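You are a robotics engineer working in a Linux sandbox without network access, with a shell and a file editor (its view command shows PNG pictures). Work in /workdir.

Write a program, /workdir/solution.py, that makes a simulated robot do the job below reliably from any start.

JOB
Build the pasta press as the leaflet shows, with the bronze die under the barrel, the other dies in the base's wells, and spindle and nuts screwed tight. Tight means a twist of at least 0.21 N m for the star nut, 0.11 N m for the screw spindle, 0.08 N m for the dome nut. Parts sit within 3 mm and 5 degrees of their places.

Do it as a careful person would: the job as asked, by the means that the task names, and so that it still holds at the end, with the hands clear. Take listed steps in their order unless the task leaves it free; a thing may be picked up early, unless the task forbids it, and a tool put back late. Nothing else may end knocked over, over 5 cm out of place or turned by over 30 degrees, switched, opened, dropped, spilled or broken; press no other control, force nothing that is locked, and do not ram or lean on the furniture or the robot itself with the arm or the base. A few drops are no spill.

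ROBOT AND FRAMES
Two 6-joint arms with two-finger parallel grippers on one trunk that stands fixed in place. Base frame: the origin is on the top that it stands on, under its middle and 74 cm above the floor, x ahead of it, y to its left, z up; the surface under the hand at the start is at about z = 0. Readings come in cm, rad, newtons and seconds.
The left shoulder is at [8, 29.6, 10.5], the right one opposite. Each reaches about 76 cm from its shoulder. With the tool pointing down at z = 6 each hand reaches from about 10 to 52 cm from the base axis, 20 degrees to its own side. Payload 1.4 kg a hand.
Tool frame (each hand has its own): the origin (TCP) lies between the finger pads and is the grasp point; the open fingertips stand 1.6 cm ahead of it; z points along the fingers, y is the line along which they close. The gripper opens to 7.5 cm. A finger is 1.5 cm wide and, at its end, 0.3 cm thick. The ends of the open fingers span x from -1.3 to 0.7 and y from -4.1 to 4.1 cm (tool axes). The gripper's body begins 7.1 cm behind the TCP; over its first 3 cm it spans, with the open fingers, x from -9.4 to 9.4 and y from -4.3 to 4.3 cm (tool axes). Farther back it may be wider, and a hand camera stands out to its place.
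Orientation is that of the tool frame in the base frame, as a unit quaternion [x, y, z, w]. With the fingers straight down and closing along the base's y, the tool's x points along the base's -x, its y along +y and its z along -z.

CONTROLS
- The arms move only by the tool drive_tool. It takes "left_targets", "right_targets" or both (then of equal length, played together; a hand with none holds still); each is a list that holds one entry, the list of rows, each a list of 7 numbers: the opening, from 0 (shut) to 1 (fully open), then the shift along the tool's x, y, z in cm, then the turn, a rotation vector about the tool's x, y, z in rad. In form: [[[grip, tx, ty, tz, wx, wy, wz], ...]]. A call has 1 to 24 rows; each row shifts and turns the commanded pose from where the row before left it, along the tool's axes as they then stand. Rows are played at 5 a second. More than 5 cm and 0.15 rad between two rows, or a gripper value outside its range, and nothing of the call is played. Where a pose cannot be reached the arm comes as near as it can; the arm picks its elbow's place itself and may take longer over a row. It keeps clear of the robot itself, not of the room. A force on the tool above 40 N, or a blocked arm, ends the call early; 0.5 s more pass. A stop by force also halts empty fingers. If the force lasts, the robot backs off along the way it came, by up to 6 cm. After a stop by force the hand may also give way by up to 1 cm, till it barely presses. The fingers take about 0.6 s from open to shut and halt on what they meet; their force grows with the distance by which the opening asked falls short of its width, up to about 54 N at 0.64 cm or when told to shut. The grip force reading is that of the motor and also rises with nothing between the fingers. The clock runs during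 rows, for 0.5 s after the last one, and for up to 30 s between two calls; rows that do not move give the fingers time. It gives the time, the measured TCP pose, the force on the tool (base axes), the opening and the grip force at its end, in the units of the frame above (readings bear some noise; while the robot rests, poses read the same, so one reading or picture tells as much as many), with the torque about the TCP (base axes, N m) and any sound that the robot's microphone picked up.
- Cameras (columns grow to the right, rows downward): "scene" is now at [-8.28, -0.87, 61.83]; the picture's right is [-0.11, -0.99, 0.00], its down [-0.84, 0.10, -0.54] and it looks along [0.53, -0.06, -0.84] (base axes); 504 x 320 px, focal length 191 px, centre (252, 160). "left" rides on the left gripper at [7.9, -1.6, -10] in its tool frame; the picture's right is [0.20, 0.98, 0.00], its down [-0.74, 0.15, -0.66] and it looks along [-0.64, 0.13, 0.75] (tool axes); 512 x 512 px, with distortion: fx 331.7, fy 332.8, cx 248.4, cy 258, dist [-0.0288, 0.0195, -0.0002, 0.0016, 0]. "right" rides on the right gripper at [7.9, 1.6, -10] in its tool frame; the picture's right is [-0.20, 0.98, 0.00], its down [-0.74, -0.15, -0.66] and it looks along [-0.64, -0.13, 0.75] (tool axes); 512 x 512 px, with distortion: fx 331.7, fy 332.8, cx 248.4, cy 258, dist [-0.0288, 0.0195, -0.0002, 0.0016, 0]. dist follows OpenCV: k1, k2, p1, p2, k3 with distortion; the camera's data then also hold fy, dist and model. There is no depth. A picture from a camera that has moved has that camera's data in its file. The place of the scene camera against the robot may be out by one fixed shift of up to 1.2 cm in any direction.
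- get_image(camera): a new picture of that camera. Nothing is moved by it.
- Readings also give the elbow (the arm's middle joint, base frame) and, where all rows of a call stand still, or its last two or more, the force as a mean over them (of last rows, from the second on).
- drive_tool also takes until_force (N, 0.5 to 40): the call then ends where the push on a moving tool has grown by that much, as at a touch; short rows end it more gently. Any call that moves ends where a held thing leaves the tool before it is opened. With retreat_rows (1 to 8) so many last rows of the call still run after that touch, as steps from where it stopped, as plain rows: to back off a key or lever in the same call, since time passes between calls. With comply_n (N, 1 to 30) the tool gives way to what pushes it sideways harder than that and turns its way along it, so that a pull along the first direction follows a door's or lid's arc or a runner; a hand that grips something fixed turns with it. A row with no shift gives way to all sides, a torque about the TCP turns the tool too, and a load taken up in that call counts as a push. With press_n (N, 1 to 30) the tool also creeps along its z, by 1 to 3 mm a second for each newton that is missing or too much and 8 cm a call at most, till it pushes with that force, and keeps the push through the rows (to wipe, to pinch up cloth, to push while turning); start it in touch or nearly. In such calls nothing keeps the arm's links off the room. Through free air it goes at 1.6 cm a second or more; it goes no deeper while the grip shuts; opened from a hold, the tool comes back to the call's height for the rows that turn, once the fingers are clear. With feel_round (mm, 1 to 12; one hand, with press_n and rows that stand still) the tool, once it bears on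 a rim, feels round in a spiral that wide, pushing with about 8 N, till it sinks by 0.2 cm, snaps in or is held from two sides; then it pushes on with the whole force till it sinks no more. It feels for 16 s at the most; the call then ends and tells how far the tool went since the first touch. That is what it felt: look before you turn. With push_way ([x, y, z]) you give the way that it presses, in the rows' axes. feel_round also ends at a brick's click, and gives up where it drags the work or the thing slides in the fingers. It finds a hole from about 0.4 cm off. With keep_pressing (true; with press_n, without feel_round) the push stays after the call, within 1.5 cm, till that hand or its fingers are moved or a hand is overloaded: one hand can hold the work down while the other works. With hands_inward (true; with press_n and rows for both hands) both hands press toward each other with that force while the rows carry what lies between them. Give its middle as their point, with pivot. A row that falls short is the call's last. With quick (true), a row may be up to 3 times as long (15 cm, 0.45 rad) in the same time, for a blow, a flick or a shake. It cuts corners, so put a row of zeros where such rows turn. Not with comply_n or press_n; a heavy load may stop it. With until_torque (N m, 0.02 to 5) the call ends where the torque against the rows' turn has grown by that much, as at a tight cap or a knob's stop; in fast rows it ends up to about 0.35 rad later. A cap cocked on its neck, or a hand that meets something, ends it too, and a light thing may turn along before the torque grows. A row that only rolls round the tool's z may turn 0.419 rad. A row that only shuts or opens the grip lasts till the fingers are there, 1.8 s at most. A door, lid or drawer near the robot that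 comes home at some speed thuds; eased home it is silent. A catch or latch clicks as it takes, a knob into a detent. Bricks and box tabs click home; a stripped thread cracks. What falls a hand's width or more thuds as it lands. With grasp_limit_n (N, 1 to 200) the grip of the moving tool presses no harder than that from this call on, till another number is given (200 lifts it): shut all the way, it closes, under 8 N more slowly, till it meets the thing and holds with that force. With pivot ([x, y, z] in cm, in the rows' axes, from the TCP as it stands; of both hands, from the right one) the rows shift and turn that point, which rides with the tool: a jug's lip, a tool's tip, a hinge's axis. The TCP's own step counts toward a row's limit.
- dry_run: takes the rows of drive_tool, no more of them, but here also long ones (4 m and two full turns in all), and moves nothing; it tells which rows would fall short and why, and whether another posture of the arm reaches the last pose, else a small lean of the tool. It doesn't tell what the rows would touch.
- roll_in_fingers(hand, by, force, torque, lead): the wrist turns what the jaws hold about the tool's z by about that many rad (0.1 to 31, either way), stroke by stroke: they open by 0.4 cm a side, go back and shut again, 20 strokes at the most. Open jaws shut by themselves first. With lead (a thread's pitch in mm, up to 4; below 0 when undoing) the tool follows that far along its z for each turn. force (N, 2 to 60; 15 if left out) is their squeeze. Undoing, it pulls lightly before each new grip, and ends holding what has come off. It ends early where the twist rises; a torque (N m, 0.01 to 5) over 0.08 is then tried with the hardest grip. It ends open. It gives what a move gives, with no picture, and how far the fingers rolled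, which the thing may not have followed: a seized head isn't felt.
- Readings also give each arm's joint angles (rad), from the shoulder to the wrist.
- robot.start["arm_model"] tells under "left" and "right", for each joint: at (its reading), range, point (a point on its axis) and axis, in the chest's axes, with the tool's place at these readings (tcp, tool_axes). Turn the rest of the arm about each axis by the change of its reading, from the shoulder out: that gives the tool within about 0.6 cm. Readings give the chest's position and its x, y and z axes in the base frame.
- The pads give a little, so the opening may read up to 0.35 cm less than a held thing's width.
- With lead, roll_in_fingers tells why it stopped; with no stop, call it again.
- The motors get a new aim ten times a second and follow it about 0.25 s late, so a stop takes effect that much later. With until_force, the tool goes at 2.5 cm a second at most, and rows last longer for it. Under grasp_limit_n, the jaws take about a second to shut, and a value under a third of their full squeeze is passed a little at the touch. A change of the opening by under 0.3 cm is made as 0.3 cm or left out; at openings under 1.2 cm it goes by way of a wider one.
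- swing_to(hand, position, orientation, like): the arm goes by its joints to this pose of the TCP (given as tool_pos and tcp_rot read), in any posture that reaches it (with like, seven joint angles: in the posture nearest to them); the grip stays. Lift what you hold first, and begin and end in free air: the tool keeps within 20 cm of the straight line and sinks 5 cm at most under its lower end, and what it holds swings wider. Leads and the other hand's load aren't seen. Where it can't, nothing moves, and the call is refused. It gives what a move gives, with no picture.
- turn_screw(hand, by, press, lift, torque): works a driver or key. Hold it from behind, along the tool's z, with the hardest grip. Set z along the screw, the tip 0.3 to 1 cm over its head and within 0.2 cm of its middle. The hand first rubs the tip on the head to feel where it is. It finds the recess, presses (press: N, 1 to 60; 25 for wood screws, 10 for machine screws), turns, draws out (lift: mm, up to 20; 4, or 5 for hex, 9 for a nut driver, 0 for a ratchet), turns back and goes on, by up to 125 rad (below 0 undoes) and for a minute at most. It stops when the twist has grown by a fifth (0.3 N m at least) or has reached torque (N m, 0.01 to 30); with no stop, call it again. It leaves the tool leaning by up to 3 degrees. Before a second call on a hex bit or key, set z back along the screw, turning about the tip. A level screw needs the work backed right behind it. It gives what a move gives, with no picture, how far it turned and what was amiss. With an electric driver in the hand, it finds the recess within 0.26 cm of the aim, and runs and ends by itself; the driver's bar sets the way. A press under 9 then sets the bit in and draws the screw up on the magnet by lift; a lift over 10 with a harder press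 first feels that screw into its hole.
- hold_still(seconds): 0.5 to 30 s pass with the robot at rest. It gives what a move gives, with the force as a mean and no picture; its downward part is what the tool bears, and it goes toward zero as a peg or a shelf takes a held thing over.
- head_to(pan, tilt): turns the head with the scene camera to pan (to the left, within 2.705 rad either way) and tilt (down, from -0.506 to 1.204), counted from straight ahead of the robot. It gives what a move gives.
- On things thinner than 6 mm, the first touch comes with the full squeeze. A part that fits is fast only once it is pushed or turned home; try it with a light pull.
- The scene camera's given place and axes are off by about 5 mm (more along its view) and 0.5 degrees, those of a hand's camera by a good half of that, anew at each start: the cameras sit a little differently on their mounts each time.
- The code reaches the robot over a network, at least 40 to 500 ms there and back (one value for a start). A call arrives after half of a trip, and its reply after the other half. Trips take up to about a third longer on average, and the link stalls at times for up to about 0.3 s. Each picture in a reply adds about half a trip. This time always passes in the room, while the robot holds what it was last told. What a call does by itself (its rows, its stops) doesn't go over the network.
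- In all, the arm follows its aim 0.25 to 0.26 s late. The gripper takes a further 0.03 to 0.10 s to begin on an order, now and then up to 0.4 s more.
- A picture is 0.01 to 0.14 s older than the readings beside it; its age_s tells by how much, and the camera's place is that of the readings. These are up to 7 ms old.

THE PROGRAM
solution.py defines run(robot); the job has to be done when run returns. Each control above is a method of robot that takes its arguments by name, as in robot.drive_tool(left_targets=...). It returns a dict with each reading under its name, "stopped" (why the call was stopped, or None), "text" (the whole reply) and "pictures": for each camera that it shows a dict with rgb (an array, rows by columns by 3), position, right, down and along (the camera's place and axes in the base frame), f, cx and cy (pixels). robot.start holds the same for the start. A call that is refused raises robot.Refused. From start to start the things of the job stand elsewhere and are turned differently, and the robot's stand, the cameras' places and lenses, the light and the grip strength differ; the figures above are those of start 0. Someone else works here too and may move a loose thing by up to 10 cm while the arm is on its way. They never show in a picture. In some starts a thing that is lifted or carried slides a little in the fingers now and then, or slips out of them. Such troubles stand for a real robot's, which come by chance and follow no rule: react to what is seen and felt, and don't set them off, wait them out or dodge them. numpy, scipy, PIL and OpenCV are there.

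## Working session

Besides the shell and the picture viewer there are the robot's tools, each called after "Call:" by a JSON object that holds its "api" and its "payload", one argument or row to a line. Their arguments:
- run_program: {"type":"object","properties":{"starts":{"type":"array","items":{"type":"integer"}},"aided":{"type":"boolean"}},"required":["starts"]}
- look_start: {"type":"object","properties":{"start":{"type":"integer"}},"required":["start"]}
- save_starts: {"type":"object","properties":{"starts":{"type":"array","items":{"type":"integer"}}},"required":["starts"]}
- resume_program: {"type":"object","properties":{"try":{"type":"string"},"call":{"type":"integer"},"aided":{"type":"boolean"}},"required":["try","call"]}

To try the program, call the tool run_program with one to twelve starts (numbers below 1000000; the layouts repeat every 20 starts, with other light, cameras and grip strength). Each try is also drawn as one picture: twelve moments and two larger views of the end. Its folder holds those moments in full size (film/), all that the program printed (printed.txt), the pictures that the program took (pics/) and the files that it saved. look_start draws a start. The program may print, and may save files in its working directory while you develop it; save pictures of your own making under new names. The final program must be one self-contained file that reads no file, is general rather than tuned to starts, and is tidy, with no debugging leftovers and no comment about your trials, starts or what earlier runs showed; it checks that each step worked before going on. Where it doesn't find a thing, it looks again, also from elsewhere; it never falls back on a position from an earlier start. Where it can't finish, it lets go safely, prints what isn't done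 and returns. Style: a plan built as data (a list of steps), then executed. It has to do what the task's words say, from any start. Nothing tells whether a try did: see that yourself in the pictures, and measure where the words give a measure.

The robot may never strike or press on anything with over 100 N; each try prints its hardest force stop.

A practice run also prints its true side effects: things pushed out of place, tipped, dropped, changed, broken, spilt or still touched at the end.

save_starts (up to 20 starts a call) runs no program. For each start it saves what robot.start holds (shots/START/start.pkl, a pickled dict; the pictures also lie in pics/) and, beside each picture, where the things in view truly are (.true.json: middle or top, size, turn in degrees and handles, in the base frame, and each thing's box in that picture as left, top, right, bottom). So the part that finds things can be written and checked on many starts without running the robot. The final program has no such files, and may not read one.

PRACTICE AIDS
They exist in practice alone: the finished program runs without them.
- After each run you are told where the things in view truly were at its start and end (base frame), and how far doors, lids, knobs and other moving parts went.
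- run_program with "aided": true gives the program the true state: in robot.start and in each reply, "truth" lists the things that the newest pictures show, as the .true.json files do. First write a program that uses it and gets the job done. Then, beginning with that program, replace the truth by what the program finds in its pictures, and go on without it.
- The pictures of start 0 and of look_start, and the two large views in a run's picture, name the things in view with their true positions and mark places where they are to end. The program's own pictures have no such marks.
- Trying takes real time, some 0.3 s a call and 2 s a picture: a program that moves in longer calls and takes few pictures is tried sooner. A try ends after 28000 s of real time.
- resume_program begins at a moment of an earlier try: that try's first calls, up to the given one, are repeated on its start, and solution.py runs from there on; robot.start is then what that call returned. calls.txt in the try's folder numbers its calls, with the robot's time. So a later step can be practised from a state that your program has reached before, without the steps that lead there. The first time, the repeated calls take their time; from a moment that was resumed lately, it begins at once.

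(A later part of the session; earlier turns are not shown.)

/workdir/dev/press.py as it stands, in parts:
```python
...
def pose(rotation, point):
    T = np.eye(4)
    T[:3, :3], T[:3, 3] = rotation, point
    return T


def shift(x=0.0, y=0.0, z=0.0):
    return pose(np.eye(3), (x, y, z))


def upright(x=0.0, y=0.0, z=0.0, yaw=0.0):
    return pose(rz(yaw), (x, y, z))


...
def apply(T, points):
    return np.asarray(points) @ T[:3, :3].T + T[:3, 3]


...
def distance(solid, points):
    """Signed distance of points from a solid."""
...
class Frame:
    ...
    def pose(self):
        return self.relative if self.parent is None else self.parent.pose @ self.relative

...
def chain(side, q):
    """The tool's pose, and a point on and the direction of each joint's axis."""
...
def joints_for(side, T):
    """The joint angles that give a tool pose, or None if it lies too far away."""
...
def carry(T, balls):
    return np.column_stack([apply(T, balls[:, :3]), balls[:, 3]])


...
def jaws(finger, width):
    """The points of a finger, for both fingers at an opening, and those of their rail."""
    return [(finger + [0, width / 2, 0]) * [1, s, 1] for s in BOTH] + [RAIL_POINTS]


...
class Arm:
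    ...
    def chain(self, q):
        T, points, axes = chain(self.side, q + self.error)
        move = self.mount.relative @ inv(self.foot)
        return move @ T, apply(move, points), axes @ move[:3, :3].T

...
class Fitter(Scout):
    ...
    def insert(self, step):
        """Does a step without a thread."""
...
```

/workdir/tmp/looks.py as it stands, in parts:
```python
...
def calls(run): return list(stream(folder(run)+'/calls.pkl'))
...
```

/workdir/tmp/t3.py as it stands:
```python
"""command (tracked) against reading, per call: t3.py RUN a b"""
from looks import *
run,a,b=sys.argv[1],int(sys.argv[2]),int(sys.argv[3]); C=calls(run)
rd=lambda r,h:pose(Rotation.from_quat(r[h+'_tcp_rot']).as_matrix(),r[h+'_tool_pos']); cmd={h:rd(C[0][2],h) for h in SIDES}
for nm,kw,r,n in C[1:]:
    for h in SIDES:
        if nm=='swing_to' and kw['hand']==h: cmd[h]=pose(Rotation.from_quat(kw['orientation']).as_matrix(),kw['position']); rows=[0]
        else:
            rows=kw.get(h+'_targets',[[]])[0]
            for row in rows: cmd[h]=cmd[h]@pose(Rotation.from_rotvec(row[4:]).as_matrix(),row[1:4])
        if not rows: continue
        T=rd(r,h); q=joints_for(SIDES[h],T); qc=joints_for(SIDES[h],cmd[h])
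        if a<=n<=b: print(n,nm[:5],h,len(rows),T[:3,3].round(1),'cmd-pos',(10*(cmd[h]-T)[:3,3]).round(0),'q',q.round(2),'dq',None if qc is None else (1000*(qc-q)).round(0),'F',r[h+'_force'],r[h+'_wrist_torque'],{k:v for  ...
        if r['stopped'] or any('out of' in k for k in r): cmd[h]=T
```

Call:
{"api": "run_program", "payload": {
  "starts": [503,523,528,537],
  "aided": true
}}

```text
start 503: the program ran to its end; ended at 144 s after 41 calls; force stops 0; side effects: none; picture: runs/038_start503/film.png
truly, at the start (base frame, cm): press base middle [27.6, 7.8, 10.8], turned -89.0 degrees; short pillar middle [43.6, 37.2, 3.6], turned -79.0 degrees; long pillar middle [42.5, 42.6, 5.6], turned -79.0 degrees; brass washer middle [36.4, 41.3, 1.8], turned -79.0 degrees; short pillar middle [45.8, 26.4, 3.6], turned -78.0 degrees; long pillar middle [44.7, 31.8, 5.6], turned -78.0 degrees; brass washer middle [37.5, 35.9, 1.8], turned -78.0 degrees; die plate middle [24.4, -11.8, 0.7], turned -94.0 degrees; crosshead bar middle [28.8, 31.4, 1.1], turned -92.0 degrees; bronze die middle [43.5, 4.7, 0.7], turned -78.0 degrees; white die middle [37.0, -6.7, 0.7], turned -98.0 degrees; steel die middle [34.5, 51.4, 0.7], turned -59.0 degrees; brass barrel middle [36.0, -21.7, 3.1], turned -96.0 degrees; nylon piston middle [15.3, -26.6, 2.5], turned -76.0 degrees; hand wheel middle [34.0, -35.3, 1.2], turned -80.0 degrees; star nut middle [25.3, 49.1, 1.0], turned -118.0 degrees
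truly, at the end (base frame, cm): press base middle [27.6, 7.8, 10.8], turned -89.0 degrees; short pillar middle [43.6, 37.2, 3.6], turned -79.0 degrees; long pillar middle [42.5, 42.6, 5.6], turned -79.0 degrees; brass washer middle [36.4, 41.3, 1.8], turned -79.0 degrees; short pillar middle [45.8, 26.4, 3.6], turned -78.0 degrees; long pillar middle [44.7, 31.8, 5.6], turned -78.0 degrees; brass washer middle [37.5, 35.9, 1.8], turned -78.0 degrees; die plate middle [24.4, -11.8, 0.7], turned -94.0 degrees; crosshead bar middle [28.8, 31.4, 1.1], turned -92.0 degrees; bronze die middle [43.5, 4.7, 0.7], turned -78.0 degrees; white die middle [37.0, -6.7, 0.7], turned -98.0 degrees; steel die middle [34.5, 51.4, 0.7], turned -59.0 degrees; nylon piston middle [15.3, -26.6, 2.5], turned -76.0 degrees; hand wheel middle [34.0, -35.3, 1.2], turned -80.0 degrees; star nut middle [11.9, 38.3, 1.0], turned -109.0 degrees; star nut middle [25.3, 49.1, 1.0], turned -118.0 degrees
fetch: the left arm fell short
CRASH ave(job,2)
    ~~~~~~~~~~~^^^^^^^^^^^^^^^^^^^^^^^^^^^^^^^^^^^^^^^^^^^^^^^^^^^^^
  File "/workdir/dev/press.py", line 2288, in persist
    except (Trouble, self.world.robot.Refused) as trouble:
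                     ^^^^^^^^^^^^^^^^^^^^^^^^
AttributeError: 'NoneType' object has no attribute 'Refused'

real 215 cpu 41

start 523: the program ran to its end; ended at 120 s after 28 calls; force stops 0; side effects: none; picture: runs/038_start523/film.png
truly, at the start (base frame, cm): press base middle [27.6, 7.8, 10.8], turned -89.0 degrees; short pillar middle [43.6, 37.1, 3.6], turned -78.0 degrees; long pillar middle [42.5, 42.5, 5.6], turned -78.0 degrees; short pillar middle [45.8, 26.4, 3.6], turned -78.0 degrees; long pillar middle [44.7, 31.7, 5.6], turned -78.0 degrees; die plate middle [24.4, -11.8, 0.7], turned -94.0 degrees; crosshead bar middle [28.8, 31.4, 1.1], turned -92.0 degrees; bronze die middle [43.5, 4.7, 0.7], turned -78.0 degrees; white die middle [37.0, -6.7, 0.7], turned -98.0 degrees; steel die middle [34.5, 51.4, 0.7], turned -59.0 degrees; brass barrel middle [36.0, -21.7, 3.1], turned -96.0 degrees; nylon piston middle [15.3, -26.6, 2.5], turned -76.0 degrees; hand wheel middle [34.0, -35.3, 1.2], turned -80.0 degrees; star nut middle [25.3, 49.1, 1.0], turned -118.0 degrees; screw spindle middle [38.9, 27.8, 6.8], turned -78.0 degrees; dome nut middle [15.8, -20.4, 1.0], turned -82.0 degrees
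truly, at the end (base frame, cm): press base middle [27.6, 7.8, 10.8], turned -89.0 degrees; short pillar middle [43.6, 37.1, 3.6], turned -78.0 degrees; long pillar middle [42.5, 42.5, 5.6], turned -78.0 degrees; short pillar middle [45.8, 26.4, 3.6], turned -78.0 degrees; long pillar middle [44.7, 31.7, 5.6], turned -78.0 degrees; die plate middle [24.4, -11.8, 0.7], turned -94.0 degrees; crosshead bar middle [28.8, 31.4, 1.1], turned -92.0 degrees; bronze die middle [43.5, 4.7, 0.7], turned -78.0 degrees; white die middle [37.0, -6.7, 0.7], turned -98.0 degrees; brass barrel middle [36.0, -21.7, 3.1], turned -96.0 degrees; nylon piston middle [15.3, -26.6, 2.5], turned -76.0 degrees; hand wheel middle [34.0, -35.3, 1.2], turned -80.0 degrees; screw spindle middle [38.9, 27.8, 6.8], turned -78.0 degrees; dome nut middle [15.8, -20.4, 1.0], turned -82.0 degrees; parts board middle [41.0, 33.8, 1.9], turned -78.0 degrees; leaflet middle [55.1, -24.0, 13.3], turned -78.0 degrees
fetch: the left arm fell short
CRASH ave(job,2)
    ~~~~~~~~~~~^^^^^^^^^^^^^^^^^^^^^^^^^^^^^^^^^^^^^^^^^^^^^^^^^^^^^
  File "/workdir/dev/press.py", line 2288, in persist
    except (Trouble, self.world.robot.Refused) as trouble:
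                     ^^^^^^^^^^^^^^^^^^^^^^^^
AttributeError: 'NoneType' object has no attribute 'Refused'

real 187 cpu 36

start 528: the program ran to its end; ended at 165 s after 58 calls; force stops 0; side effects: pp nut is still touched; picture: runs/038_start528/film.png
truly, at the start (base frame, cm): press base middle [28.5, 14.8, 10.8], turned -97.0 degrees; short pillar middle [36.0, 42.3, 3.6], turned -80.0 degrees; long pillar middle [35.0, 47.7, 5.6], turned -80.0 degrees; brass washer middle [28.9, 46.6, 1.8], turned -80.0 degrees; short pillar middle [37.8, 31.4, 3.6], turned -80.0 degrees; long pillar middle [36.9, 36.9, 5.6], turned -80.0 degrees; brass washer middle [29.8, 41.2, 1.8], turned -80.0 degrees; die plate middle [13.6, -0.5, 0.7], turned -81.0 degrees; crosshead bar middle [14.9, 24.5, 1.1], turned -93.0 degrees; bronze die middle [35.2, 0.3, 0.7], turned -72.0 degrees; white die middle [26.0, -8.6, 0.7], turned -116.0 degrees; steel die middle [33.5, 56.4, 0.7], turned -97.0 degrees; brass barrel middle [31.4, -16.6, 3.1], turned -87.0 degrees; nylon piston middle [9.3, -13.5, 2.5], turned -77.0 degrees; hand wheel middle [29.7, -30.3, 1.2], turned -66.0 degrees; star nut middle [11.2, 39.4, 1.0], turned -115.0 degrees
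truly, at the end (base frame, cm): press base middle [28.5, 14.8, 10.8], turned -97.0 degrees; brass washer middle [28.9, 46.6, 1.8], turned -80.0 degrees; brass washer middle [29.8, 41.2, 1.8], turned -80.0 degrees; die plate middle [13.6, -0.5, 0.7], turned -81.0 degrees; crosshead bar middle [14.9, 24.5, 1.1], turned -93.0 degrees; bronze die middle [35.2, 0.3, 0.7], turned -72.0 degrees; white die middle [26.0, -8.6, 0.7], turned -116.0 degrees; brass barrel middle [31.4, -16.6, 3.1], turned -87.0 degrees; nylon piston middle [9.3, -13.5, 2.5], turned -77.0 degrees; hand wheel middle [29.7, -30.3, 1.2], turned -66.0 degrees; star nut middle [21.9, 1.8, 5.7], turned 111.0 degrees; star nut middle [7.0, 45.6, 1.0], turned -60.0 degrees; dome nut middle [19.9, -16.0, 1.0], turned -56.0 degrees; leaflet middle [53.5, -16.4, 13.3], turned -99.0 degrees; parts board middle [33.2, 39.0, 1.9], turned -80.0 degrees
CRASH y", line 74, in save
    pickle.dump((job,tag),open(f'st/{rob.n}.pkl','wb')); set_robot(job,rob); log('SAVED',tag,'real',round(time.time()-rob.t0),'cpu',round(time.process_time()))
    ~~~~~~~~~~~^^^^^^^^^^^^^^^^^^^^^^^^^^^^^^^^^^^^^^^^
AttributeError: Can't get local object 'run.<locals>.<lambda>'

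real 247 cpu 38

start 537: the program ran to its end; ended at 148 s after 54 calls; force stops 0; side effects: pp dome is still touched; picture: runs/038_start537/film.png
truly, at the start (base frame, cm): press base middle [29.2, 8.9, 10.8], turned -80.0 degrees; short pillar middle [45.0, 36.8, 3.6], turned -89.0 degrees; long pillar middle [44.9, 42.3, 5.6], turned -89.0 degrees; brass washer middle [38.7, 42.2, 1.8], turned -89.0 degrees; short pillar middle [45.3, 25.8, 3.6], turned -89.0 degrees; long pillar middle [45.1, 31.3, 5.6], turned -89.0 degrees; brass washer middle [38.8, 36.7, 1.8], turned -89.0 degrees; die plate middle [17.0, -12.1, 0.7], turned -90.0 degrees; crosshead bar middle [27.7, 30.4, 1.1], turned -124.0 degrees; bronze die middle [33.4, -5.8, 0.7], turned -83.0 degrees; white die middle [26.3, -11.1, 0.7], turned -79.0 degrees; brass barrel middle [35.7, -22.3, 3.1], turned -90.0 degrees; nylon piston middle [24.0, -24.7, 2.5], turned -69.0 degrees; hand wheel middle [32.2, -35.0, 1.2], turned -80.0 degrees; star nut middle [18.3, 29.4, 1.0], turned -74.0 degrees; star nut middle [14.9, 45.1, 1.0], turned -105.0 degrees
truly, at the end (base frame, cm): press base middle [29.2, 8.9, 10.8], turned -80.0 degrees; short pillar middle [45.0, 36.8, 3.6], turned -89.0 degrees; long pillar middle [44.9, 42.3, 5.6], turned -89.0 degrees; short pillar middle [45.3, 25.8, 3.6], turned -89.0 degrees; long pillar middle [45.1, 31.3, 5.6], turned -89.0 degrees; die plate middle [17.0, -12.1, 0.7], turned -90.0 degrees; bronze die middle [33.4, -5.8, 0.7], turned -83.0 degrees; white die middle [26.3, -11.1, 0.7], turned -79.0 degrees; brass barrel middle [35.7, -22.3, 3.1], turned -90.0 degrees; nylon piston middle [24.0, -24.7, 2.5], turned -69.0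 degrees; hand wheel middle [32.2, -35.0, 1.2], turned -80.0 degrees; star nut middle [18.3, 29.4, 1.0], turned -74.0 degrees; screw spindle middle [38.7, 28.5, 6.8], turned -89.0 degrees; dome nut middle [17.2, 0.7, 5.9], turned -49.0 degrees; parts board middle [41.8, 34.0, 1.9], turned -89.0 degrees; leaflet middle [57.7, -10.8, 13.3], turned -96.0 degrees
CRASH y", line 74, in save
    pickle.dump((job,tag),open(f'st/{rob.n}.pkl','wb')); set_robot(job,rob); log('SAVED',tag,'real',round(time.time()-rob.t0),'cpu',round(time.process_time()))
    ~~~~~~~~~~~^^^^^^^^^^^^^^^^^^^^^^^^^^^^^^^^^^^^^^^^
AttributeError: Can't get local object 'run.<locals>.<lambda>'

real 223 cpu 36
```

```bash
cd /workdir; for s in 503 523 528 537; do echo == $s; grep -v "travel\|option\|sight\|slack\|truth" runs/038_start$s/log.txt | sed -n '/NUT/,$p' | grep -v "^ *File\|^ *[~^]" | head -n 14 | cut -c1-420; done; cd tmp; python3 t3.py 038_start503 38 41;  python3 t3.py 038_start523 26 28; cat monte1.txt | cut -c1-200
```

```text
== 503
  40  129.9 NUT star nut [11.63 38.39 -0.  ]
  40  129.9 grasp left 5.51 -20 True
  41  144.3 NOTE left hand out of reach, approached as far as the arm can row 16 (row 16: the arm would meet the robot's body; short by 0.5 cm and 0.017 rad)
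  41  144.3 TROUBLE the left arm fell short
  41  144.3 Traceback (most recent call last):
    remedy(failures)
    save(job,1)
    pickle.dump((job,tag),open(f'st/{rob.n}.pkl','wb')); set_robot(job,rob); log('SAVED',tag,'real',round(time.time()-rob.t0),'cpu',round(time.process_time()))
AttributeError: Can't get local object 'run.<locals>.<lambda>'

During handling of the above exception, another exception occurred:

Traceback (most recent call last):
== 523
  27  104.6 NUT star nut [11.52 38.38 -0.  ]
  27  104.6 grasp left 6.14 -20 True
  28  119.4 NOTE left hand out of reach, approached as far as the arm can row 13 (row 13: the arm would meet the robot's body; short by 0.5 cm and 0.035 rad)
  28  119.4 TROUBLE the left arm fell short
  28  119.4 Traceback (most recent call last):
    remedy(failures)
    save(job,1)
    pickle.dump((job,tag),open(f'st/{rob.n}.pkl','wb')); set_robot(job,rob); log('SAVED',tag,'real',round(time.time()-rob.t0),'cpu',round(time.process_time()))
AttributeError: Can't get local object 'run.<locals>.<lambda>'

During handling of the above exception, another exception occurred:

Traceback (most recent call last):
== 528
  32  103.1 NUT star nut [11.61 39.41  0.  ]
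  32  103.1 grasp left 4.48 -10 True
  34  114.8    look left crosshead 0.93 d1.1; star nut 0.93 d1.4; star nut 0.97 d1.5
  37  118.0    look left crosshead 0.51 d0.5; star nut 0.87 d0.5; star nut 0.83 d0.5
  38  120.7    approach [0.86 0.97 0.1 ]
  39  121.8 gripped 2.76 off [-0.6 1.0 -0.0 mm -0.1 -0.2 0.1 deg]
  45  142.4    look left base 0.90 d2.2; die plate 0.89 d2.1; white die 0.80 d2.0; star nut 0.74 d1.8
  49  146.9    look left base 0.85 d0.6; die plate 0.86 d0.7; white die 0.69 d0.9; star nut 0.74 d1.1
  49  146.9 grasp left 1.06 35 False
  51  152.9    look left base 0.89 d1.3; die plate 0.94 d1.4; white die 0.82 d1.5; leaflet 0.86 d1.3; star nut 0.75 d1.4
  54  156.1    look left base 0.74 d0.8; die plate 0.94 d0.9; white die 0.83 d0.8; leaflet 0.92 d0.9; star nut 0.76 d1.0
  55  158.9    approach [ 0.01 -1.67  1.51]
  56  161.3    approach [0.82 0.06 0.57]
  57  162.3 gripped 2.76 off [-0.8 0.7 -0.0 mm -0.2 -0.1 -0.2 deg]
== 537
  28   91.2 NUT dome nut [ 12.45 -26.89   0.  ]
  28   91.2 grasp left 4.24 47 True
  31  109.0    look left dome nut 0.74 d5.8
  34  112.0    look left die plate 0.88 d1.5; dome nut 0.77 d1.9
  35  114.8    approach [-1.49 -0.92 -0.75]
  36  117.7    approach [0.42 0.65 0.39]
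  37  118.7 gripped 2.34 off [0.4 0.2 -0.7 mm -0.1 0.1 -0.2 deg]
  42  129.0    look left base 0.72 d2.0; die plate 0.90 d2.1; leaflet 0.70 d2.0; dome nut 0.79 d2.2
  46  133.8    look left base 0.83 d0.6; die plate 0.79 d0.8; leaflet 0.53 d0.6; dome nut 0.72 d0.4
  46  133.8 grasp left 1.22 45 False
  48  138.3    look left base 0.78 d0.3; die plate 0.96 d0.3; leaflet 0.91 d0.3; dome nut 0.78 d0.1
  51  141.5    look left base 0.84 d0.3; die plate 0.91 d0.3; leaflet 0.93 d0.3; dome nut 0.80 d0.5
  52  144.4    approach [ 0.23  0.31 -1.02]
  53  145.4 gripped 2.34 off [0.9 0.4 0.6 mm -0.3 0.1 -0.2 deg]
38 drive right 9 [16.9 22.7 15.2] cmd-pos [ -8.  -3. -15.] q [1.15 0.78 0.85 0.97 0.99 0.66] dq [  7.  15.  28.   6. -19.   9.] F [-0.5, -2.9, 0.8] [0.03, -0.16, -0.02] {}  []
39 swing right 1 [16.8 22.5 14.9] cmd-pos [ -7.  -2. -12.] q [1.15 0.78 0.85 0.98 0.99 0.66] dq [  7.  11.  25.  -2. -14.   9.] F [0.6, 0.3, 1.7] [0.01, -0.09, -0.02] {}  []
41 drive left 24 [12.8 39.  11.7] cmd-pos [ -2. -12. -27.] q [-0.53 -0.31  2.19  1.49  1.69 -0.61] dq [132.  51. 113. -86.  48. 124.] F [0.4, 2.4, 2.6] [0.06, -0.04, -0.08] {}  ['left hand out of reach, approached as far as the arm can']
26 drive right 24 [ 22.7 -41.7  26. ] cmd-pos [ 2. -0.  0.] q [-0.66 -0.56  1.76  1.26  1.46 -0.18] dq [-12.  -6.   9. -15. -17.  14.] F [1.5, 1.6, 3.7] [-0.03, 0.08, 0.0] {}  []
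27 drive right 2 [ 22.  -42.1  26. ] cmd-pos [2. 1. 0.] q [-0.72 -0.58  1.77  1.26  1.45 -0.15] dq [ -1.  -6.   9. -14.  -9.  15.] F [2.3, 0.8, 3.8] [-0.01, 0.11, -0.05] {}  []
28 drive left 24 [13.6 37.9 11.8] cmd-pos [-14.  -0. -44.] q [-0.45 -0.33  2.19  1.48  1.67 -0.51] dq [  50.  115.  166. -137.   73.   45.] F [-0.2, 0.4, 2.0] [0.0, -0.1, 0.09] {}  ['left hand out of reach, approached as far as the arm can']
6 from 8 sim 1712 cpu 71 [{4: ('move', None)}, '4: the die plate is not where it should be'] {}
20 from 17 sim 1674 cpu 66 [{1: ('move', None)}, '1: the steel die is not where it should be'] {}
30 from 2 sim 1679 cpu 79 [{}, '0: no watcher'] {}
45 from 18 sim 1601 cpu 60 [{}, '5:  5.1'] {}
51 from 7 sim 1701 cpu 75 [{0: ('move', None)}, '0: the white die is not where it should be'] {}
```

```bash
cd /workdir/tmp; cat > t_guard.py <<'E'
from looks import *
def parts(side,q,width):
    balls=np.vstack([np.insert(np.vstack(jaws(HULL_POINTS,width)),3,0,1),HAND_BALLS*[1,side,1,1]]); T=chain(side,q)[0]; B=carry(T,balls)
    foot=shift(6,-30*side); sh=foot@upright(yaw=side*q[0]); out=[]
    for frame,solid in zip((foot,sh,sh@pose(ry(q[1]),(2,0,10.5))),GUARDS):
        d=distance(solid,apply(inv(frame),B[:,:3]))-B[:,3]; k=d.argmin(); out.append(f'{d[k]:.2f}@{balls[k,:3].round(0)}')
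    return out
for run,N in (('038_start503',41),('038_start523',28)):
    C=calls(run); rd=lambda r,h:pose(Rotation.from_quat(r[h+'_tcp_rot']).as_matrix(),r[h+'_tool_pos']); h='left'; cmd=rd(C[0][2],h)
    for nm,kw,r,n in C[1:]:
        if nm=='swing_to' and kw['hand']==h: cmd=pose(Rotation.from_quat(kw['orientation']).as_matrix(),kw['position'])
        for k,row in enumerate(kw.get(h+'_targets',[[]])[0]):
            cmd=cmd@pose(Rotation.from_rotvec(row[4:]).as_matrix(),row[1:4]); q=joints_for(-1,cmd)
            if n==N and k>6: print(k+1,cmd[:3,3].round(1),q.round(2),round(row[0]*7.5,1),parts(-1,q,row[0]*7.5))
        if n==N: print(r['text'][:900]); print(parts(-1,joints_for(-1,rd(r,h)),r['left_grip_width']))
E
python3 t_guard.py
```

```text
8 [ 8.5 43.1 12.1] [-0.95 -0.32  2.17  1.48  1.7  -0.93] 4.8 ['4.14@[-1. -3.  2.]', '6.41@[ 1. -3.  1.]', '3.99@[ 1. -3.  2.]']
9 [ 9.4 42.3 12. ] [-0.86 -0.32  2.17  1.48  1.7  -0.86] 4.8 ['4.01@[-1. -2.  2.]', '5.98@[ 1. -3.  1.]', '3.43@[ 1. -3.  2.]']
10 [10.2 41.6 11.9] [-0.79 -0.32  2.18  1.49  1.69 -0.8 ] 4.8 ['4.02@[-1. -2.  2.]', '5.64@[ 1. -3.  1.]', '2.98@[ 1. -3.  2.]']
11 [10.8 40.9 11.8] [-0.72 -0.31  2.18  1.49  1.69 -0.75] 4.8 ['4.08@[-0. -2.  2.]', '5.34@[ 1. -3.  1.]', '2.61@[ 1. -3.  2.]']
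12 [11.3 40.2 11.8] [-0.66 -0.31  2.19  1.49  1.69 -0.71] 4.8 ['4.12@[ 0. -2.  2.]', '5.08@[ 1. -3.  2.]', '2.32@[ 1. -3.  2.]']
13 [11.7 39.6 11.7] [-0.61 -0.31  2.19  1.5   1.68 -0.66] 4.8 ['4.16@[ 1. -2.  2.]', '4.85@[ 1. -3.  2.]', '2.09@[ 1. -3.  2.]']
14 [12.1 39.  11.7] [-0.56 -0.31  2.2   1.5   1.68 -0.63] 4.8 ['4.20@[ 1. -2.  2.]', '4.65@[ 1. -3.  2.]', '1.89@[ 1. -3.  2.]']
15 [12.4 38.5 11.6] [-0.52 -0.31  2.2   1.5   1.68 -0.59] 4.8 ['4.24@[ 1. -2.  2.]', '4.47@[ 1. -3.  2.]', '1.70@[ 1. -3.  2.]']
16 [12.6 38.  11.6] [-0.48 -0.31  2.2   1.5   1.68 -0.56] 4.8 ['4.28@[ 1. -2.  2.]', '4.32@[ 1. -3.  2.]', '1.54@[ 1. -3.  2.]']
17 [12.8 37.6 11.6] [-0.44 -0.31  2.21  1.51  1.68 -0.53] 4.8 ['4.32@[ 1. -3.  2.]', '4.18@[ 1. -3.  2.]', '1.41@[ 1. -3.  2.]']
18 [12.9 37.2 11.5] [-0.41 -0.31  2.21  1.51  1.68 -0.51] 4.8 ['4.34@[ 1. -3.  2.]', '4.08@[ 1. -3.  2.]', '1.30@[ 1. -3.  2.]']
19 [13.2 37.8 10.9] [-0.4  -0.3   2.23  1.47  1.71 -0.5 ] 4.8 ['3.89@[ 1. -3.  2.]', '4.55@[ 1. -3.  2.]', '1.56@[ 1. -3.  2.]']
20 [13.  37.8 10.4] [-0.4  -0.29  2.25  1.45  1.71 -0.49] 4.8 ['3.34@[ 1. -3.  2.]', '4.38@[ 1. -3.  2.]', '1.27@[ 1. -3.  2.]']
21 [12.9 37.8 10. ] [-0.4  -0.28  2.26  1.43  1.72 -0.49] 4.8 ['2.97@[ 1. -3.  2.]', '4.28@[ 1. -3.  2.]', '1.09@[ 1. -3.  2.]']
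22 [12.8 37.8  9.6] [-0.4  -0.27  2.28  1.42  1.72 -0.49] 4.8 ['2.64@[ 1. -3.  2.]', '4.17@[ 1. -3.  2.]', '0.92@[ 1. -3.  2.]']
23 [12.7 37.8  9.3] [-0.39 -0.26  2.29  1.41  1.73 -0.49] 4.8 ['2.35@[ 1. -3.  2.]', '4.08@[ 1. -3.  2.]', '0.84@[ 1. -3.  2.]']
24 [12.6 37.8  9. ] [-0.39 -0.26  2.3   1.4   1.73 -0.48] 4.8 ['2.08@[ 1. -3.  2.]', '4.00@[ 1. -3.  2.]', '0.87@[ 1. -3.  2.]']
t: 144.3
left_tool_pos: [12.8, 39.02, 11.7]
left_tcp_rot: [0.047, 0.991, -0.012, -0.125]
left_force: [0.4, 2.4, 2.6]
left_wrist_torque: [0.06, -0.04, -0.08]
left_grip_width: 4.88
left_grip_force: 0.1
left_joint angles: [-0.525, -0.307, 0.0, 2.187, 1.487, 1.686, -0.607]
left_elbow: [0.8, 27.01, 35.71]
left hand out of reach, approached as far as the arm can: row 16 (row 16: the arm would meet the robot's body; short by 0.5 cm and 0.017 rad)
right_tool_pos: [16.61, 22.44, 14.56]
right_tcp_rot: [-0.296, 0.88, 0.364, -0.068]
right_force: [1.1, 0.5, 1.3]
right_wrist_torque: [0.0, -0.08, 0.0]
right_grip_width: 7.51
right_grip_force: 0.1
right_joint angles: [1.155, 0.78, 0.0, 0.862, 0.979, 0.99, 0.665]
right_elbow: [14.32, -11.2, 29.31]
left joints allow a turn about the tool's z of: [0.349, -2.094]
chest position: [0.03, 0.01, 10.52]
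chest axes: [[1.0, 0.0, 0.0], [0.0, 1.0, 0.0], [0.0, 0.0, 1.
['4.45@[ 1. -3.  2.]', '5.15@[ 1. -3.  2.]', '2.36@[ 1. -3.  2.]']
8 [17.5 39.1 15. ] [-0.53 -0.42  2.04  1.41  1.6  -0.38] 4.8 ['10.08@[1. 2. 2.]', '10.51@[ 1. -3.  2.]', '3.25@[  9.  -2. -11.]']
9 [16.7 38.8 14.2] [-0.51 -0.4   2.07  1.43  1.62 -0.4 ] 4.8 ['8.97@[1. 2. 2.]', '9.37@[ 1. -3.  2.]', '2.83@[  9.  -2. -11.]']
10 [16.  38.5 13.4] [-0.49 -0.38  2.1   1.44  1.63 -0.43] 4.8 ['7.89@[1. 2. 2.]', '8.24@[ 1. -3.  2.]', '2.48@[  9.  -2. -11.]']
11 [14.6 38.  12.4] [-0.46 -0.35  2.15  1.47  1.66 -0.47] 4.8 ['6.08@[ 1. -3.  2.]', '6.41@[ 1. -3.  2.]', '2.08@[  9.  -2. -11.]']
12 [13.4 37.7 11.8] [-0.43 -0.33  2.19  1.49  1.68 -0.5 ] 4.8 ['4.80@[ 1. -3.  2.]', '4.94@[ 1. -3.  2.]', '1.93@[  9.  -2. -11.]']
13 [12.7 37.5 11.4] [-0.41 -0.31  2.22  1.5   1.69 -0.52] 4.8 ['4.09@[ 1. -3.  2.]', '4.02@[ 1. -3.  2.]', '1.19@[ 1. -3.  2.]']
14 [13.1 37.7 10.6] [-0.41 -0.3   2.24  1.45  1.7  -0.49] 4.8 ['3.55@[ 1. -3.  2.]', '4.45@[ 1. -3.  2.]', '1.35@[ 1. -3.  2.]']
15 [12.9 37.7 10.1] [-0.41 -0.29  2.26  1.44  1.71 -0.49] 4.8 ['3.11@[ 1. -3.  2.]', '4.31@[ 1. -3.  2.]', '1.12@[ 1. -3.  2.]']
16 [12.8 37.7  9.7] [-0.41 -0.28  2.27  1.43  1.71 -0.49] 4.8 ['2.77@[ 1. -3.  2.]', '4.21@[ 1. -3.  2.]', '0.95@[ 1. -3.  2.]']
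17 [12.7 37.7  9.4] [-0.4  -0.28  2.28  1.42  1.72 -0.48] 4.8 ['2.48@[ 1. -3.  2.]', '4.11@[ 1. -3.  2.]', '0.84@[ 1. -3.  2.]']
18 [12.6 37.7  9.1] [-0.4  -0.27  2.3   1.4   1.72 -0.48] 4.8 ['2.20@[ 1. -3.  2.]', '4.02@[ 1. -3.  2.]', '0.84@[ 1. -3.  2.]']
19 [12.6 37.8  8.8] [-0.4  -0.26  2.31  1.39  1.73 -0.48] 4.8 ['1.95@[ 1. -3.  2.]', '3.95@[ 1. -3.  2.]', '0.80@[ 1. -3.  1.]']
20 [12.5 37.8  8.5] [-0.4  -0.25  2.32  1.38  1.73 -0.47] 4.8 ['1.72@[ 1. -3.  2.]', '3.86@[ 1. -3.  2.]', '0.75@[ 1. -3.  1.]']
21 [12.4 37.8  8.2] [-0.4  -0.24  2.33  1.37  1.74 -0.47] 4.8 ['1.50@[ 1. -3.  2.]', '3.76@[ 1. -3.  2.]', '0.73@[  9.  -2. -11.]']
22 [12.3 37.8  7.9] [-0.4  -0.23  2.34  1.36  1.74 -0.47] 4.8 ['1.36@[ 1. -3.  2.]', '3.69@[ 1. -3.  2.]', '0.65@[  9.  -2. -11.]']
23 [12.2 37.8  7.6] [-0.4  -0.23  2.35  1.35  1.74 -0.47] 4.8 ['1.26@[ 1. -3.  2.]', '3.61@[ 1. -3.  2.]', '0.57@[  9.  -2. -11.]']
24 [12.2 37.8  7.4] [-0.4  -0.22  2.36  1.34  1.75 -0.47] 4.8 ['1.19@[ 1. -3.  2.]', '3.54@[ 1. -3.  2.]', '0.51@[  9.  -2. -11.]']
t: 119.4
left_tool_pos: [13.59, 37.86, 11.75]
left_tcp_rot: [0.037, 0.993, 0.001, -0.108]
left_force: [-0.2, 0.4, 2.0]
left_wrist_torque: [0.0, -0.1, 0.09]
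left_grip_width: 4.9
left_grip_force: 0.1
left_joint angles: [-0.443, -0.335, 0.0, 2.19, 1.477, 1.674, -0.51]
left_elbow: [-0.02, 27.1, 35.4]
left hand out of reach, approached as far as the arm can: row 13 (row 13: the arm would meet the robot's body; short by 0.5 cm and 0.035 rad)
right_tool_pos: [21.97, -42.07, 25.91]
right_tcp_rot: [0.245, 0.907, -0.087, 0.331]
right_force: [1.0, 0.3, 1.6]
right_wrist_torque: [-0.05, 0.11, 0.0]
right_grip_width: 7.5
right_grip_force: 0.1
right_joint angles: [-0.721, -0.579, 0.0, 1.773, 1.26, 1.443, -0.148]
right_elbow: [-3.41, -21.8, 32.61]
left joints allow a turn about the tool's z of: [0.524, -2.094]
chest position: [0.01, -0.0, 10.5]
chest axes: [[1.0, 0.0, 0.0], [0.0, 1.0, 0.0], [0.0, 0.0, 1.
['4.85@[ 1. -3.  2.]', '5.20@[ 1. -3.  2.]', '2.06@[  9.  -2. -11.]']
```

```bash
cd /workdir && pkill -f monte.py; cat tmp/monte1.txt | tail -20; wc -l src/*.py; cat src/20_parts.py
```

```text
6 from 8 sim 1712 cpu 71 [{4: ('move', None)}, '4: the die plate is not where it should be'] {}
20 from 17 sim 1674 cpu 66 [{1: ('move', None)}, '1: the steel die is not where it should be'] {}
30 from 2 sim 1679 cpu 79 [{}, '0: no watcher'] {}
45 from 18 sim 1601 cpu 60 [{}, '5:  5.1'] {}
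51 from 7 sim 1701 cpu 75 [{0: ('move', None)}, '0: the white die is not where it should be'] {}
   218 src/10_geometry.py
   117 src/20_parts.py
    50 src/25_plan.py
   291 src/30_vision.py
   108 src/40_belief.py
   414 src/50_arm.py
   416 src/60_world.py
   178 src/70_planner.py
   107 src/75_scout.py
   463 src/80_job.py
  2362 total


# ---------------------------------------------------------------- the parts

# The width between the fingers, their place on the thing, the tool's azimuth in degrees, and how unwelcome it is.
Grip = namedtuple('Grip', 'width x y azimuth cost', defaults=(0.0, 0.0, 0.0, 0.0))


@dataclass(frozen=True, eq=False)
class Kind:
    """A kind of thing. Its frame lies in the middle of its underside."""
    shape: tuple
    fold: int = 0       # how often it repeats in a full turn; 0 if it is round
    colour: str = ''
    grips: tuple = ()
    tips: float = 0.0   # height of the fingertips over its underside, when it is held
    tilts: tuple = ()   # of the tool, in degrees, the best first
    spare: tuple = ()   # grips that serve only to move it about the table
    lines: tuple = ()   # what shows of it, where its shape only keeps room for it
    stands: bool = True  # on the bare table

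    @cached_property
    def core(self):
        """Points at which its colour is read."""
        if self.lines:
            return np.concatenate([np.linspace(a, b, 8)[1:-1] for a, b in np.linspace(SHEET[:2], SHEET[:1:-1], 7)[1:-1]])
        s = self.shape[0]
        size = [0.75 * s.a, 0.75 * s.b, 0] if s.form == 'box' else (s.a + s.b) / 2 if s.b else 0.7 * s.a
        return ring(12) * size + [s.x, s.y, 0.3 * s.z0 + 0.7 * s.z1]

    @cached_property
    def skin(self):
        return skin(self.shape)

    @cached_property
    def height(self):
        return max(s.z1 for s in self.shape)

    @cached_property
    def size(self):
        return round(np.hypot(self.radius, self.height / 2))

    @cached_property
    def radius(self):
        return max(np.hypot(abs(s.x) + s.a, abs(s.y) + s.b) if s.form == 'box' else np.hypot(s.x, s.y) + s.a
                   for s in self.shape)


BOTH = (1, -1)
ROD = 6.2
WELL_X, WELL_Y = -7.4, 3.6
DIE = (tube(2.39, 0, 1.23), tube(2.25, 0.5, 1.38))
SHEET = ((0, 21, 0), (0, -21, 0), (15.2, -21, 25.8), (15.2, 21, 25.8))  # the corners of the leaning leaflet

# The square root of the light that a colour gives back, against that of the table.
TINTS = {'red': (0.77, 0.24, 0.17), 'brass': (0.7, 0.55, 0.22), 'bronze': (0.78, 0.5, 0.19), 'steel': (0.83, 0.75, 0.65),
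         'white': (1.17, 1.18, 1.18), 'black': (0.27, 0.26, 0.26), 'wood': (0.84, 0.68, 0.49), 'paper': (1.0, 1.0, 1.0)}


def ears(height):
    """The two rounded ends that go over the rods."""
    return tuple(solid for s in BOTH for solid in (tube(1.5, 0, height, y=s * ROD), mark(0.46, height, y=s * ROD)))


KINDS = {
    # The base's frame lies between its rods, with x toward its back.
    'base': Kind((box(7.62, 8.35, 0.35, 1.78, x=-3.0),)
                 + tuple(tube(0.39, 1.78, 21.4, y=s * ROD) for s in BOTH)
                 + tuple(tube(2.86, 1.78, 2.2, 2.48, WELL_X, s * WELL_Y) for s in BOTH), 1, 'red'),
    # The rack's frame lies in the middle of its row of pillars.
    'rack': Kind((box(5.7, 10.75, 0.05, 0.8, x=-3.5), tube(1.5, 0.8, 3.8, x=-6.5, y=-5.5),
                  box(1.75, 0.5, 0.8, 1.6, -6.2, 8.25), box(1.75, 0.5, 0.8, 1.6, -6.2, 2.75)), 1, 'wood'),
    'white die': Kind(DIE, 0, 'white', (Grip(4.8),), 0.4, (20, 30, 10, 40, 0)),
    'steel die': Kind(DIE, 0, 'steel', (Grip(4.8),), 0.4, (20, 30, 10, 40, 0)),
    'bronze die': Kind(DIE, 0, 'bronze', (Grip(4.8),), 0.6, (30, 40, 20, 45, 10, 0)),
    'short pillar': Kind((tube(1.0, 0, 5.5, 0.46),), 0, 'steel', (Grip(2.0),), 3.8, (62, 60, 58, 35, 20, 5)),
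    'long pillar': Kind((tube(1.0, 0, 9.5, 0.46),), 0, 'steel', (Grip(2.0),), 5.2, (55, 60, 50, 40, 30)),
    # The plate is pinched by the wall of its ring, so that the hand stays in front of the rods.
    'die plate': Kind((tube(3.56, 0, 1.38, 2.45), tube(2.5, 0, 0.85, 1.98))
                      + tuple(box(1.5, 1.6, 0, 1.38, y=s * 4.6) for s in BOTH) + ears(1.38),
                      2, 'red', tuple(Grip(1.56, -2.78 * np.sin(np.radians(a)), s * 2.78 * np.cos(np.radians(a)), s * a)
                                      for a in (40, 48) for s in BOTH), 0.25, (45, 40, 47, 30, 15, 0)),
    'barrel': Kind((tube(2.85, 0, 6.2, 2.53),), 0, 'brass', (Grip(5.7),), 3.2, (45, 50, 55, 35, 20)),
    'piston': Kind((tube(2.41, 0, 1.9), tube(0.9, 1.9, 4.97)), 0, 'white', (Grip(1.7),), 3.5, (30, 35, 25, 40)),
    'crosshead': Kind((box(1.5, ROD, 0, 1.6), tube(2.0, 0, 1.6), tube(1.48, 1.6, 2.1, 0.79)) + ears(1.6),
                      2, 'red', tuple(Grip(3.9, azimuth=a) for a in (90, 78, 102)), 0.35, (42, 47, 35, 20, 10, 0),
                      tuple(Grip(3.0, 0, y, 90, 0.1 * abs(y)) for y in (-3.5, 3.5, -5.2, 5.2))),
    'washer': Kind((tube(1.15, 0, 0.4, 0.46),), 0, 'brass', (Grip(2.4),), -0.35, (35, 40, 30, 45)),
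    'star nut': Kind((tube(1.33, 0.69, 2.0, 0.43), tube(0.89, 0, 0.69))
                     + tuple(tube(0.56, 0.69, 2.0, x=x, y=y) for y, x, _ in 1.16 * ring(6)),
                     6, 'black', (Grip(2.9, azimuth=30),), 0.55, (35, 40, 30, 45, 20, 10, 0),
                     tuple(Grip(3.25, azimuth=a, cost=1.5) for a in (0, 10, 20, 40, 50))),
    'spindle': Kind((tube(1.6, 5.55, 8.4), tube(0.42, 0, 0.4), tube(0.58, 0.4, 5.55), tube(0.48, 8.4, 10.65),
                     tube(0.3, 10.65, 11.9)), 0, 'steel', (Grip(3.2),), 5.7, (50, 55, 45, 60), stands=False),
    'wheel': Kind((tube(4.5, 0, 0.95, 3.48, form='torus'), tube(1.2, 0, 2.4, 0.5)),
                  0, 'black', (Grip(2.4),), 1.1, (47, 44, 50, 35, 20, 10)),
    'dome nut': Kind((tube(1.26, 0, 1.1), tube(1.15, 1.1, 2.05, form='dome')),
                     0, 'brass', (Grip(2.5),), 0.25, (45, 42, 35, 20, 10)),
    'leaflet': Kind(tuple(box(8.5 - 0.95 * k, 21, 3.25 * k, 3.25 * (k + 1), x=8 + 0.95 * k) for k in range(8)), 1, 'paper',
                    lines=tuple(Solid('line', *p, *q) for p, q in zip(SHEET, SHEET[1:] + SHEET[:1]))),
}

ON_TABLE = ('leaflet', 'rack', 'base', 'die plate', 'crosshead', 'wheel', 'barrel', 'piston',
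            'white die', 'steel die', 'bronze die', 'star nut', 'star nut', 'dome nut')
# What stands on the rack: kind and place.
RACK = (('long pillar', 0, 8.25, 0.8), ('short pillar', 0, 2.75, 0.8),
        ('long pillar', 0, -2.75, 0.8), ('short pillar', 0, -8.25, 0.8),
        ('washer', -6.2, 8.25, 1.6), ('washer', -6.2, 2.75, 1.6), ('spindle', -6.5, -5.5, 0.8))

# The robot's own fixed parts: the camera's mast, which leans back, and the feet of the arms.
MAST = (tube(5, 0, 4), tube(2.8, 0, 10), tube(2.6, 10, 19, x=-1.6), tube(3.2, 19, 28, x=-4.5), tube(6, 28, 55, x=-8))
STAND = MAST[:4] + tuple(solid for s in BOTH for solid in (
    box(3.7, 10.1, 0, 0.6, 6, s * 30), box(3.7, 3.7, 0, 7, 6, s * 30), tube(4.8, 7, 14, x=6, y=s * 30)))
# The robot keeps the hands off the mast, and out of these boxes round an arm's foot, shoulder and upper arm.
GUARDS = (box(3.5, 10.1, 0, 6.5), box(3.1, 5.35, 6, 11, x=-0.3), box(3.3, 3.3, -3.3, 29))
FEET = tuple(GUARDS[0]._replace(x=6, y=s * 30) for s in BOTH)
SOLE = box(2.0, 15, 0, 5.5)  # a hand's camera needs this much room at the ends of a foot
```

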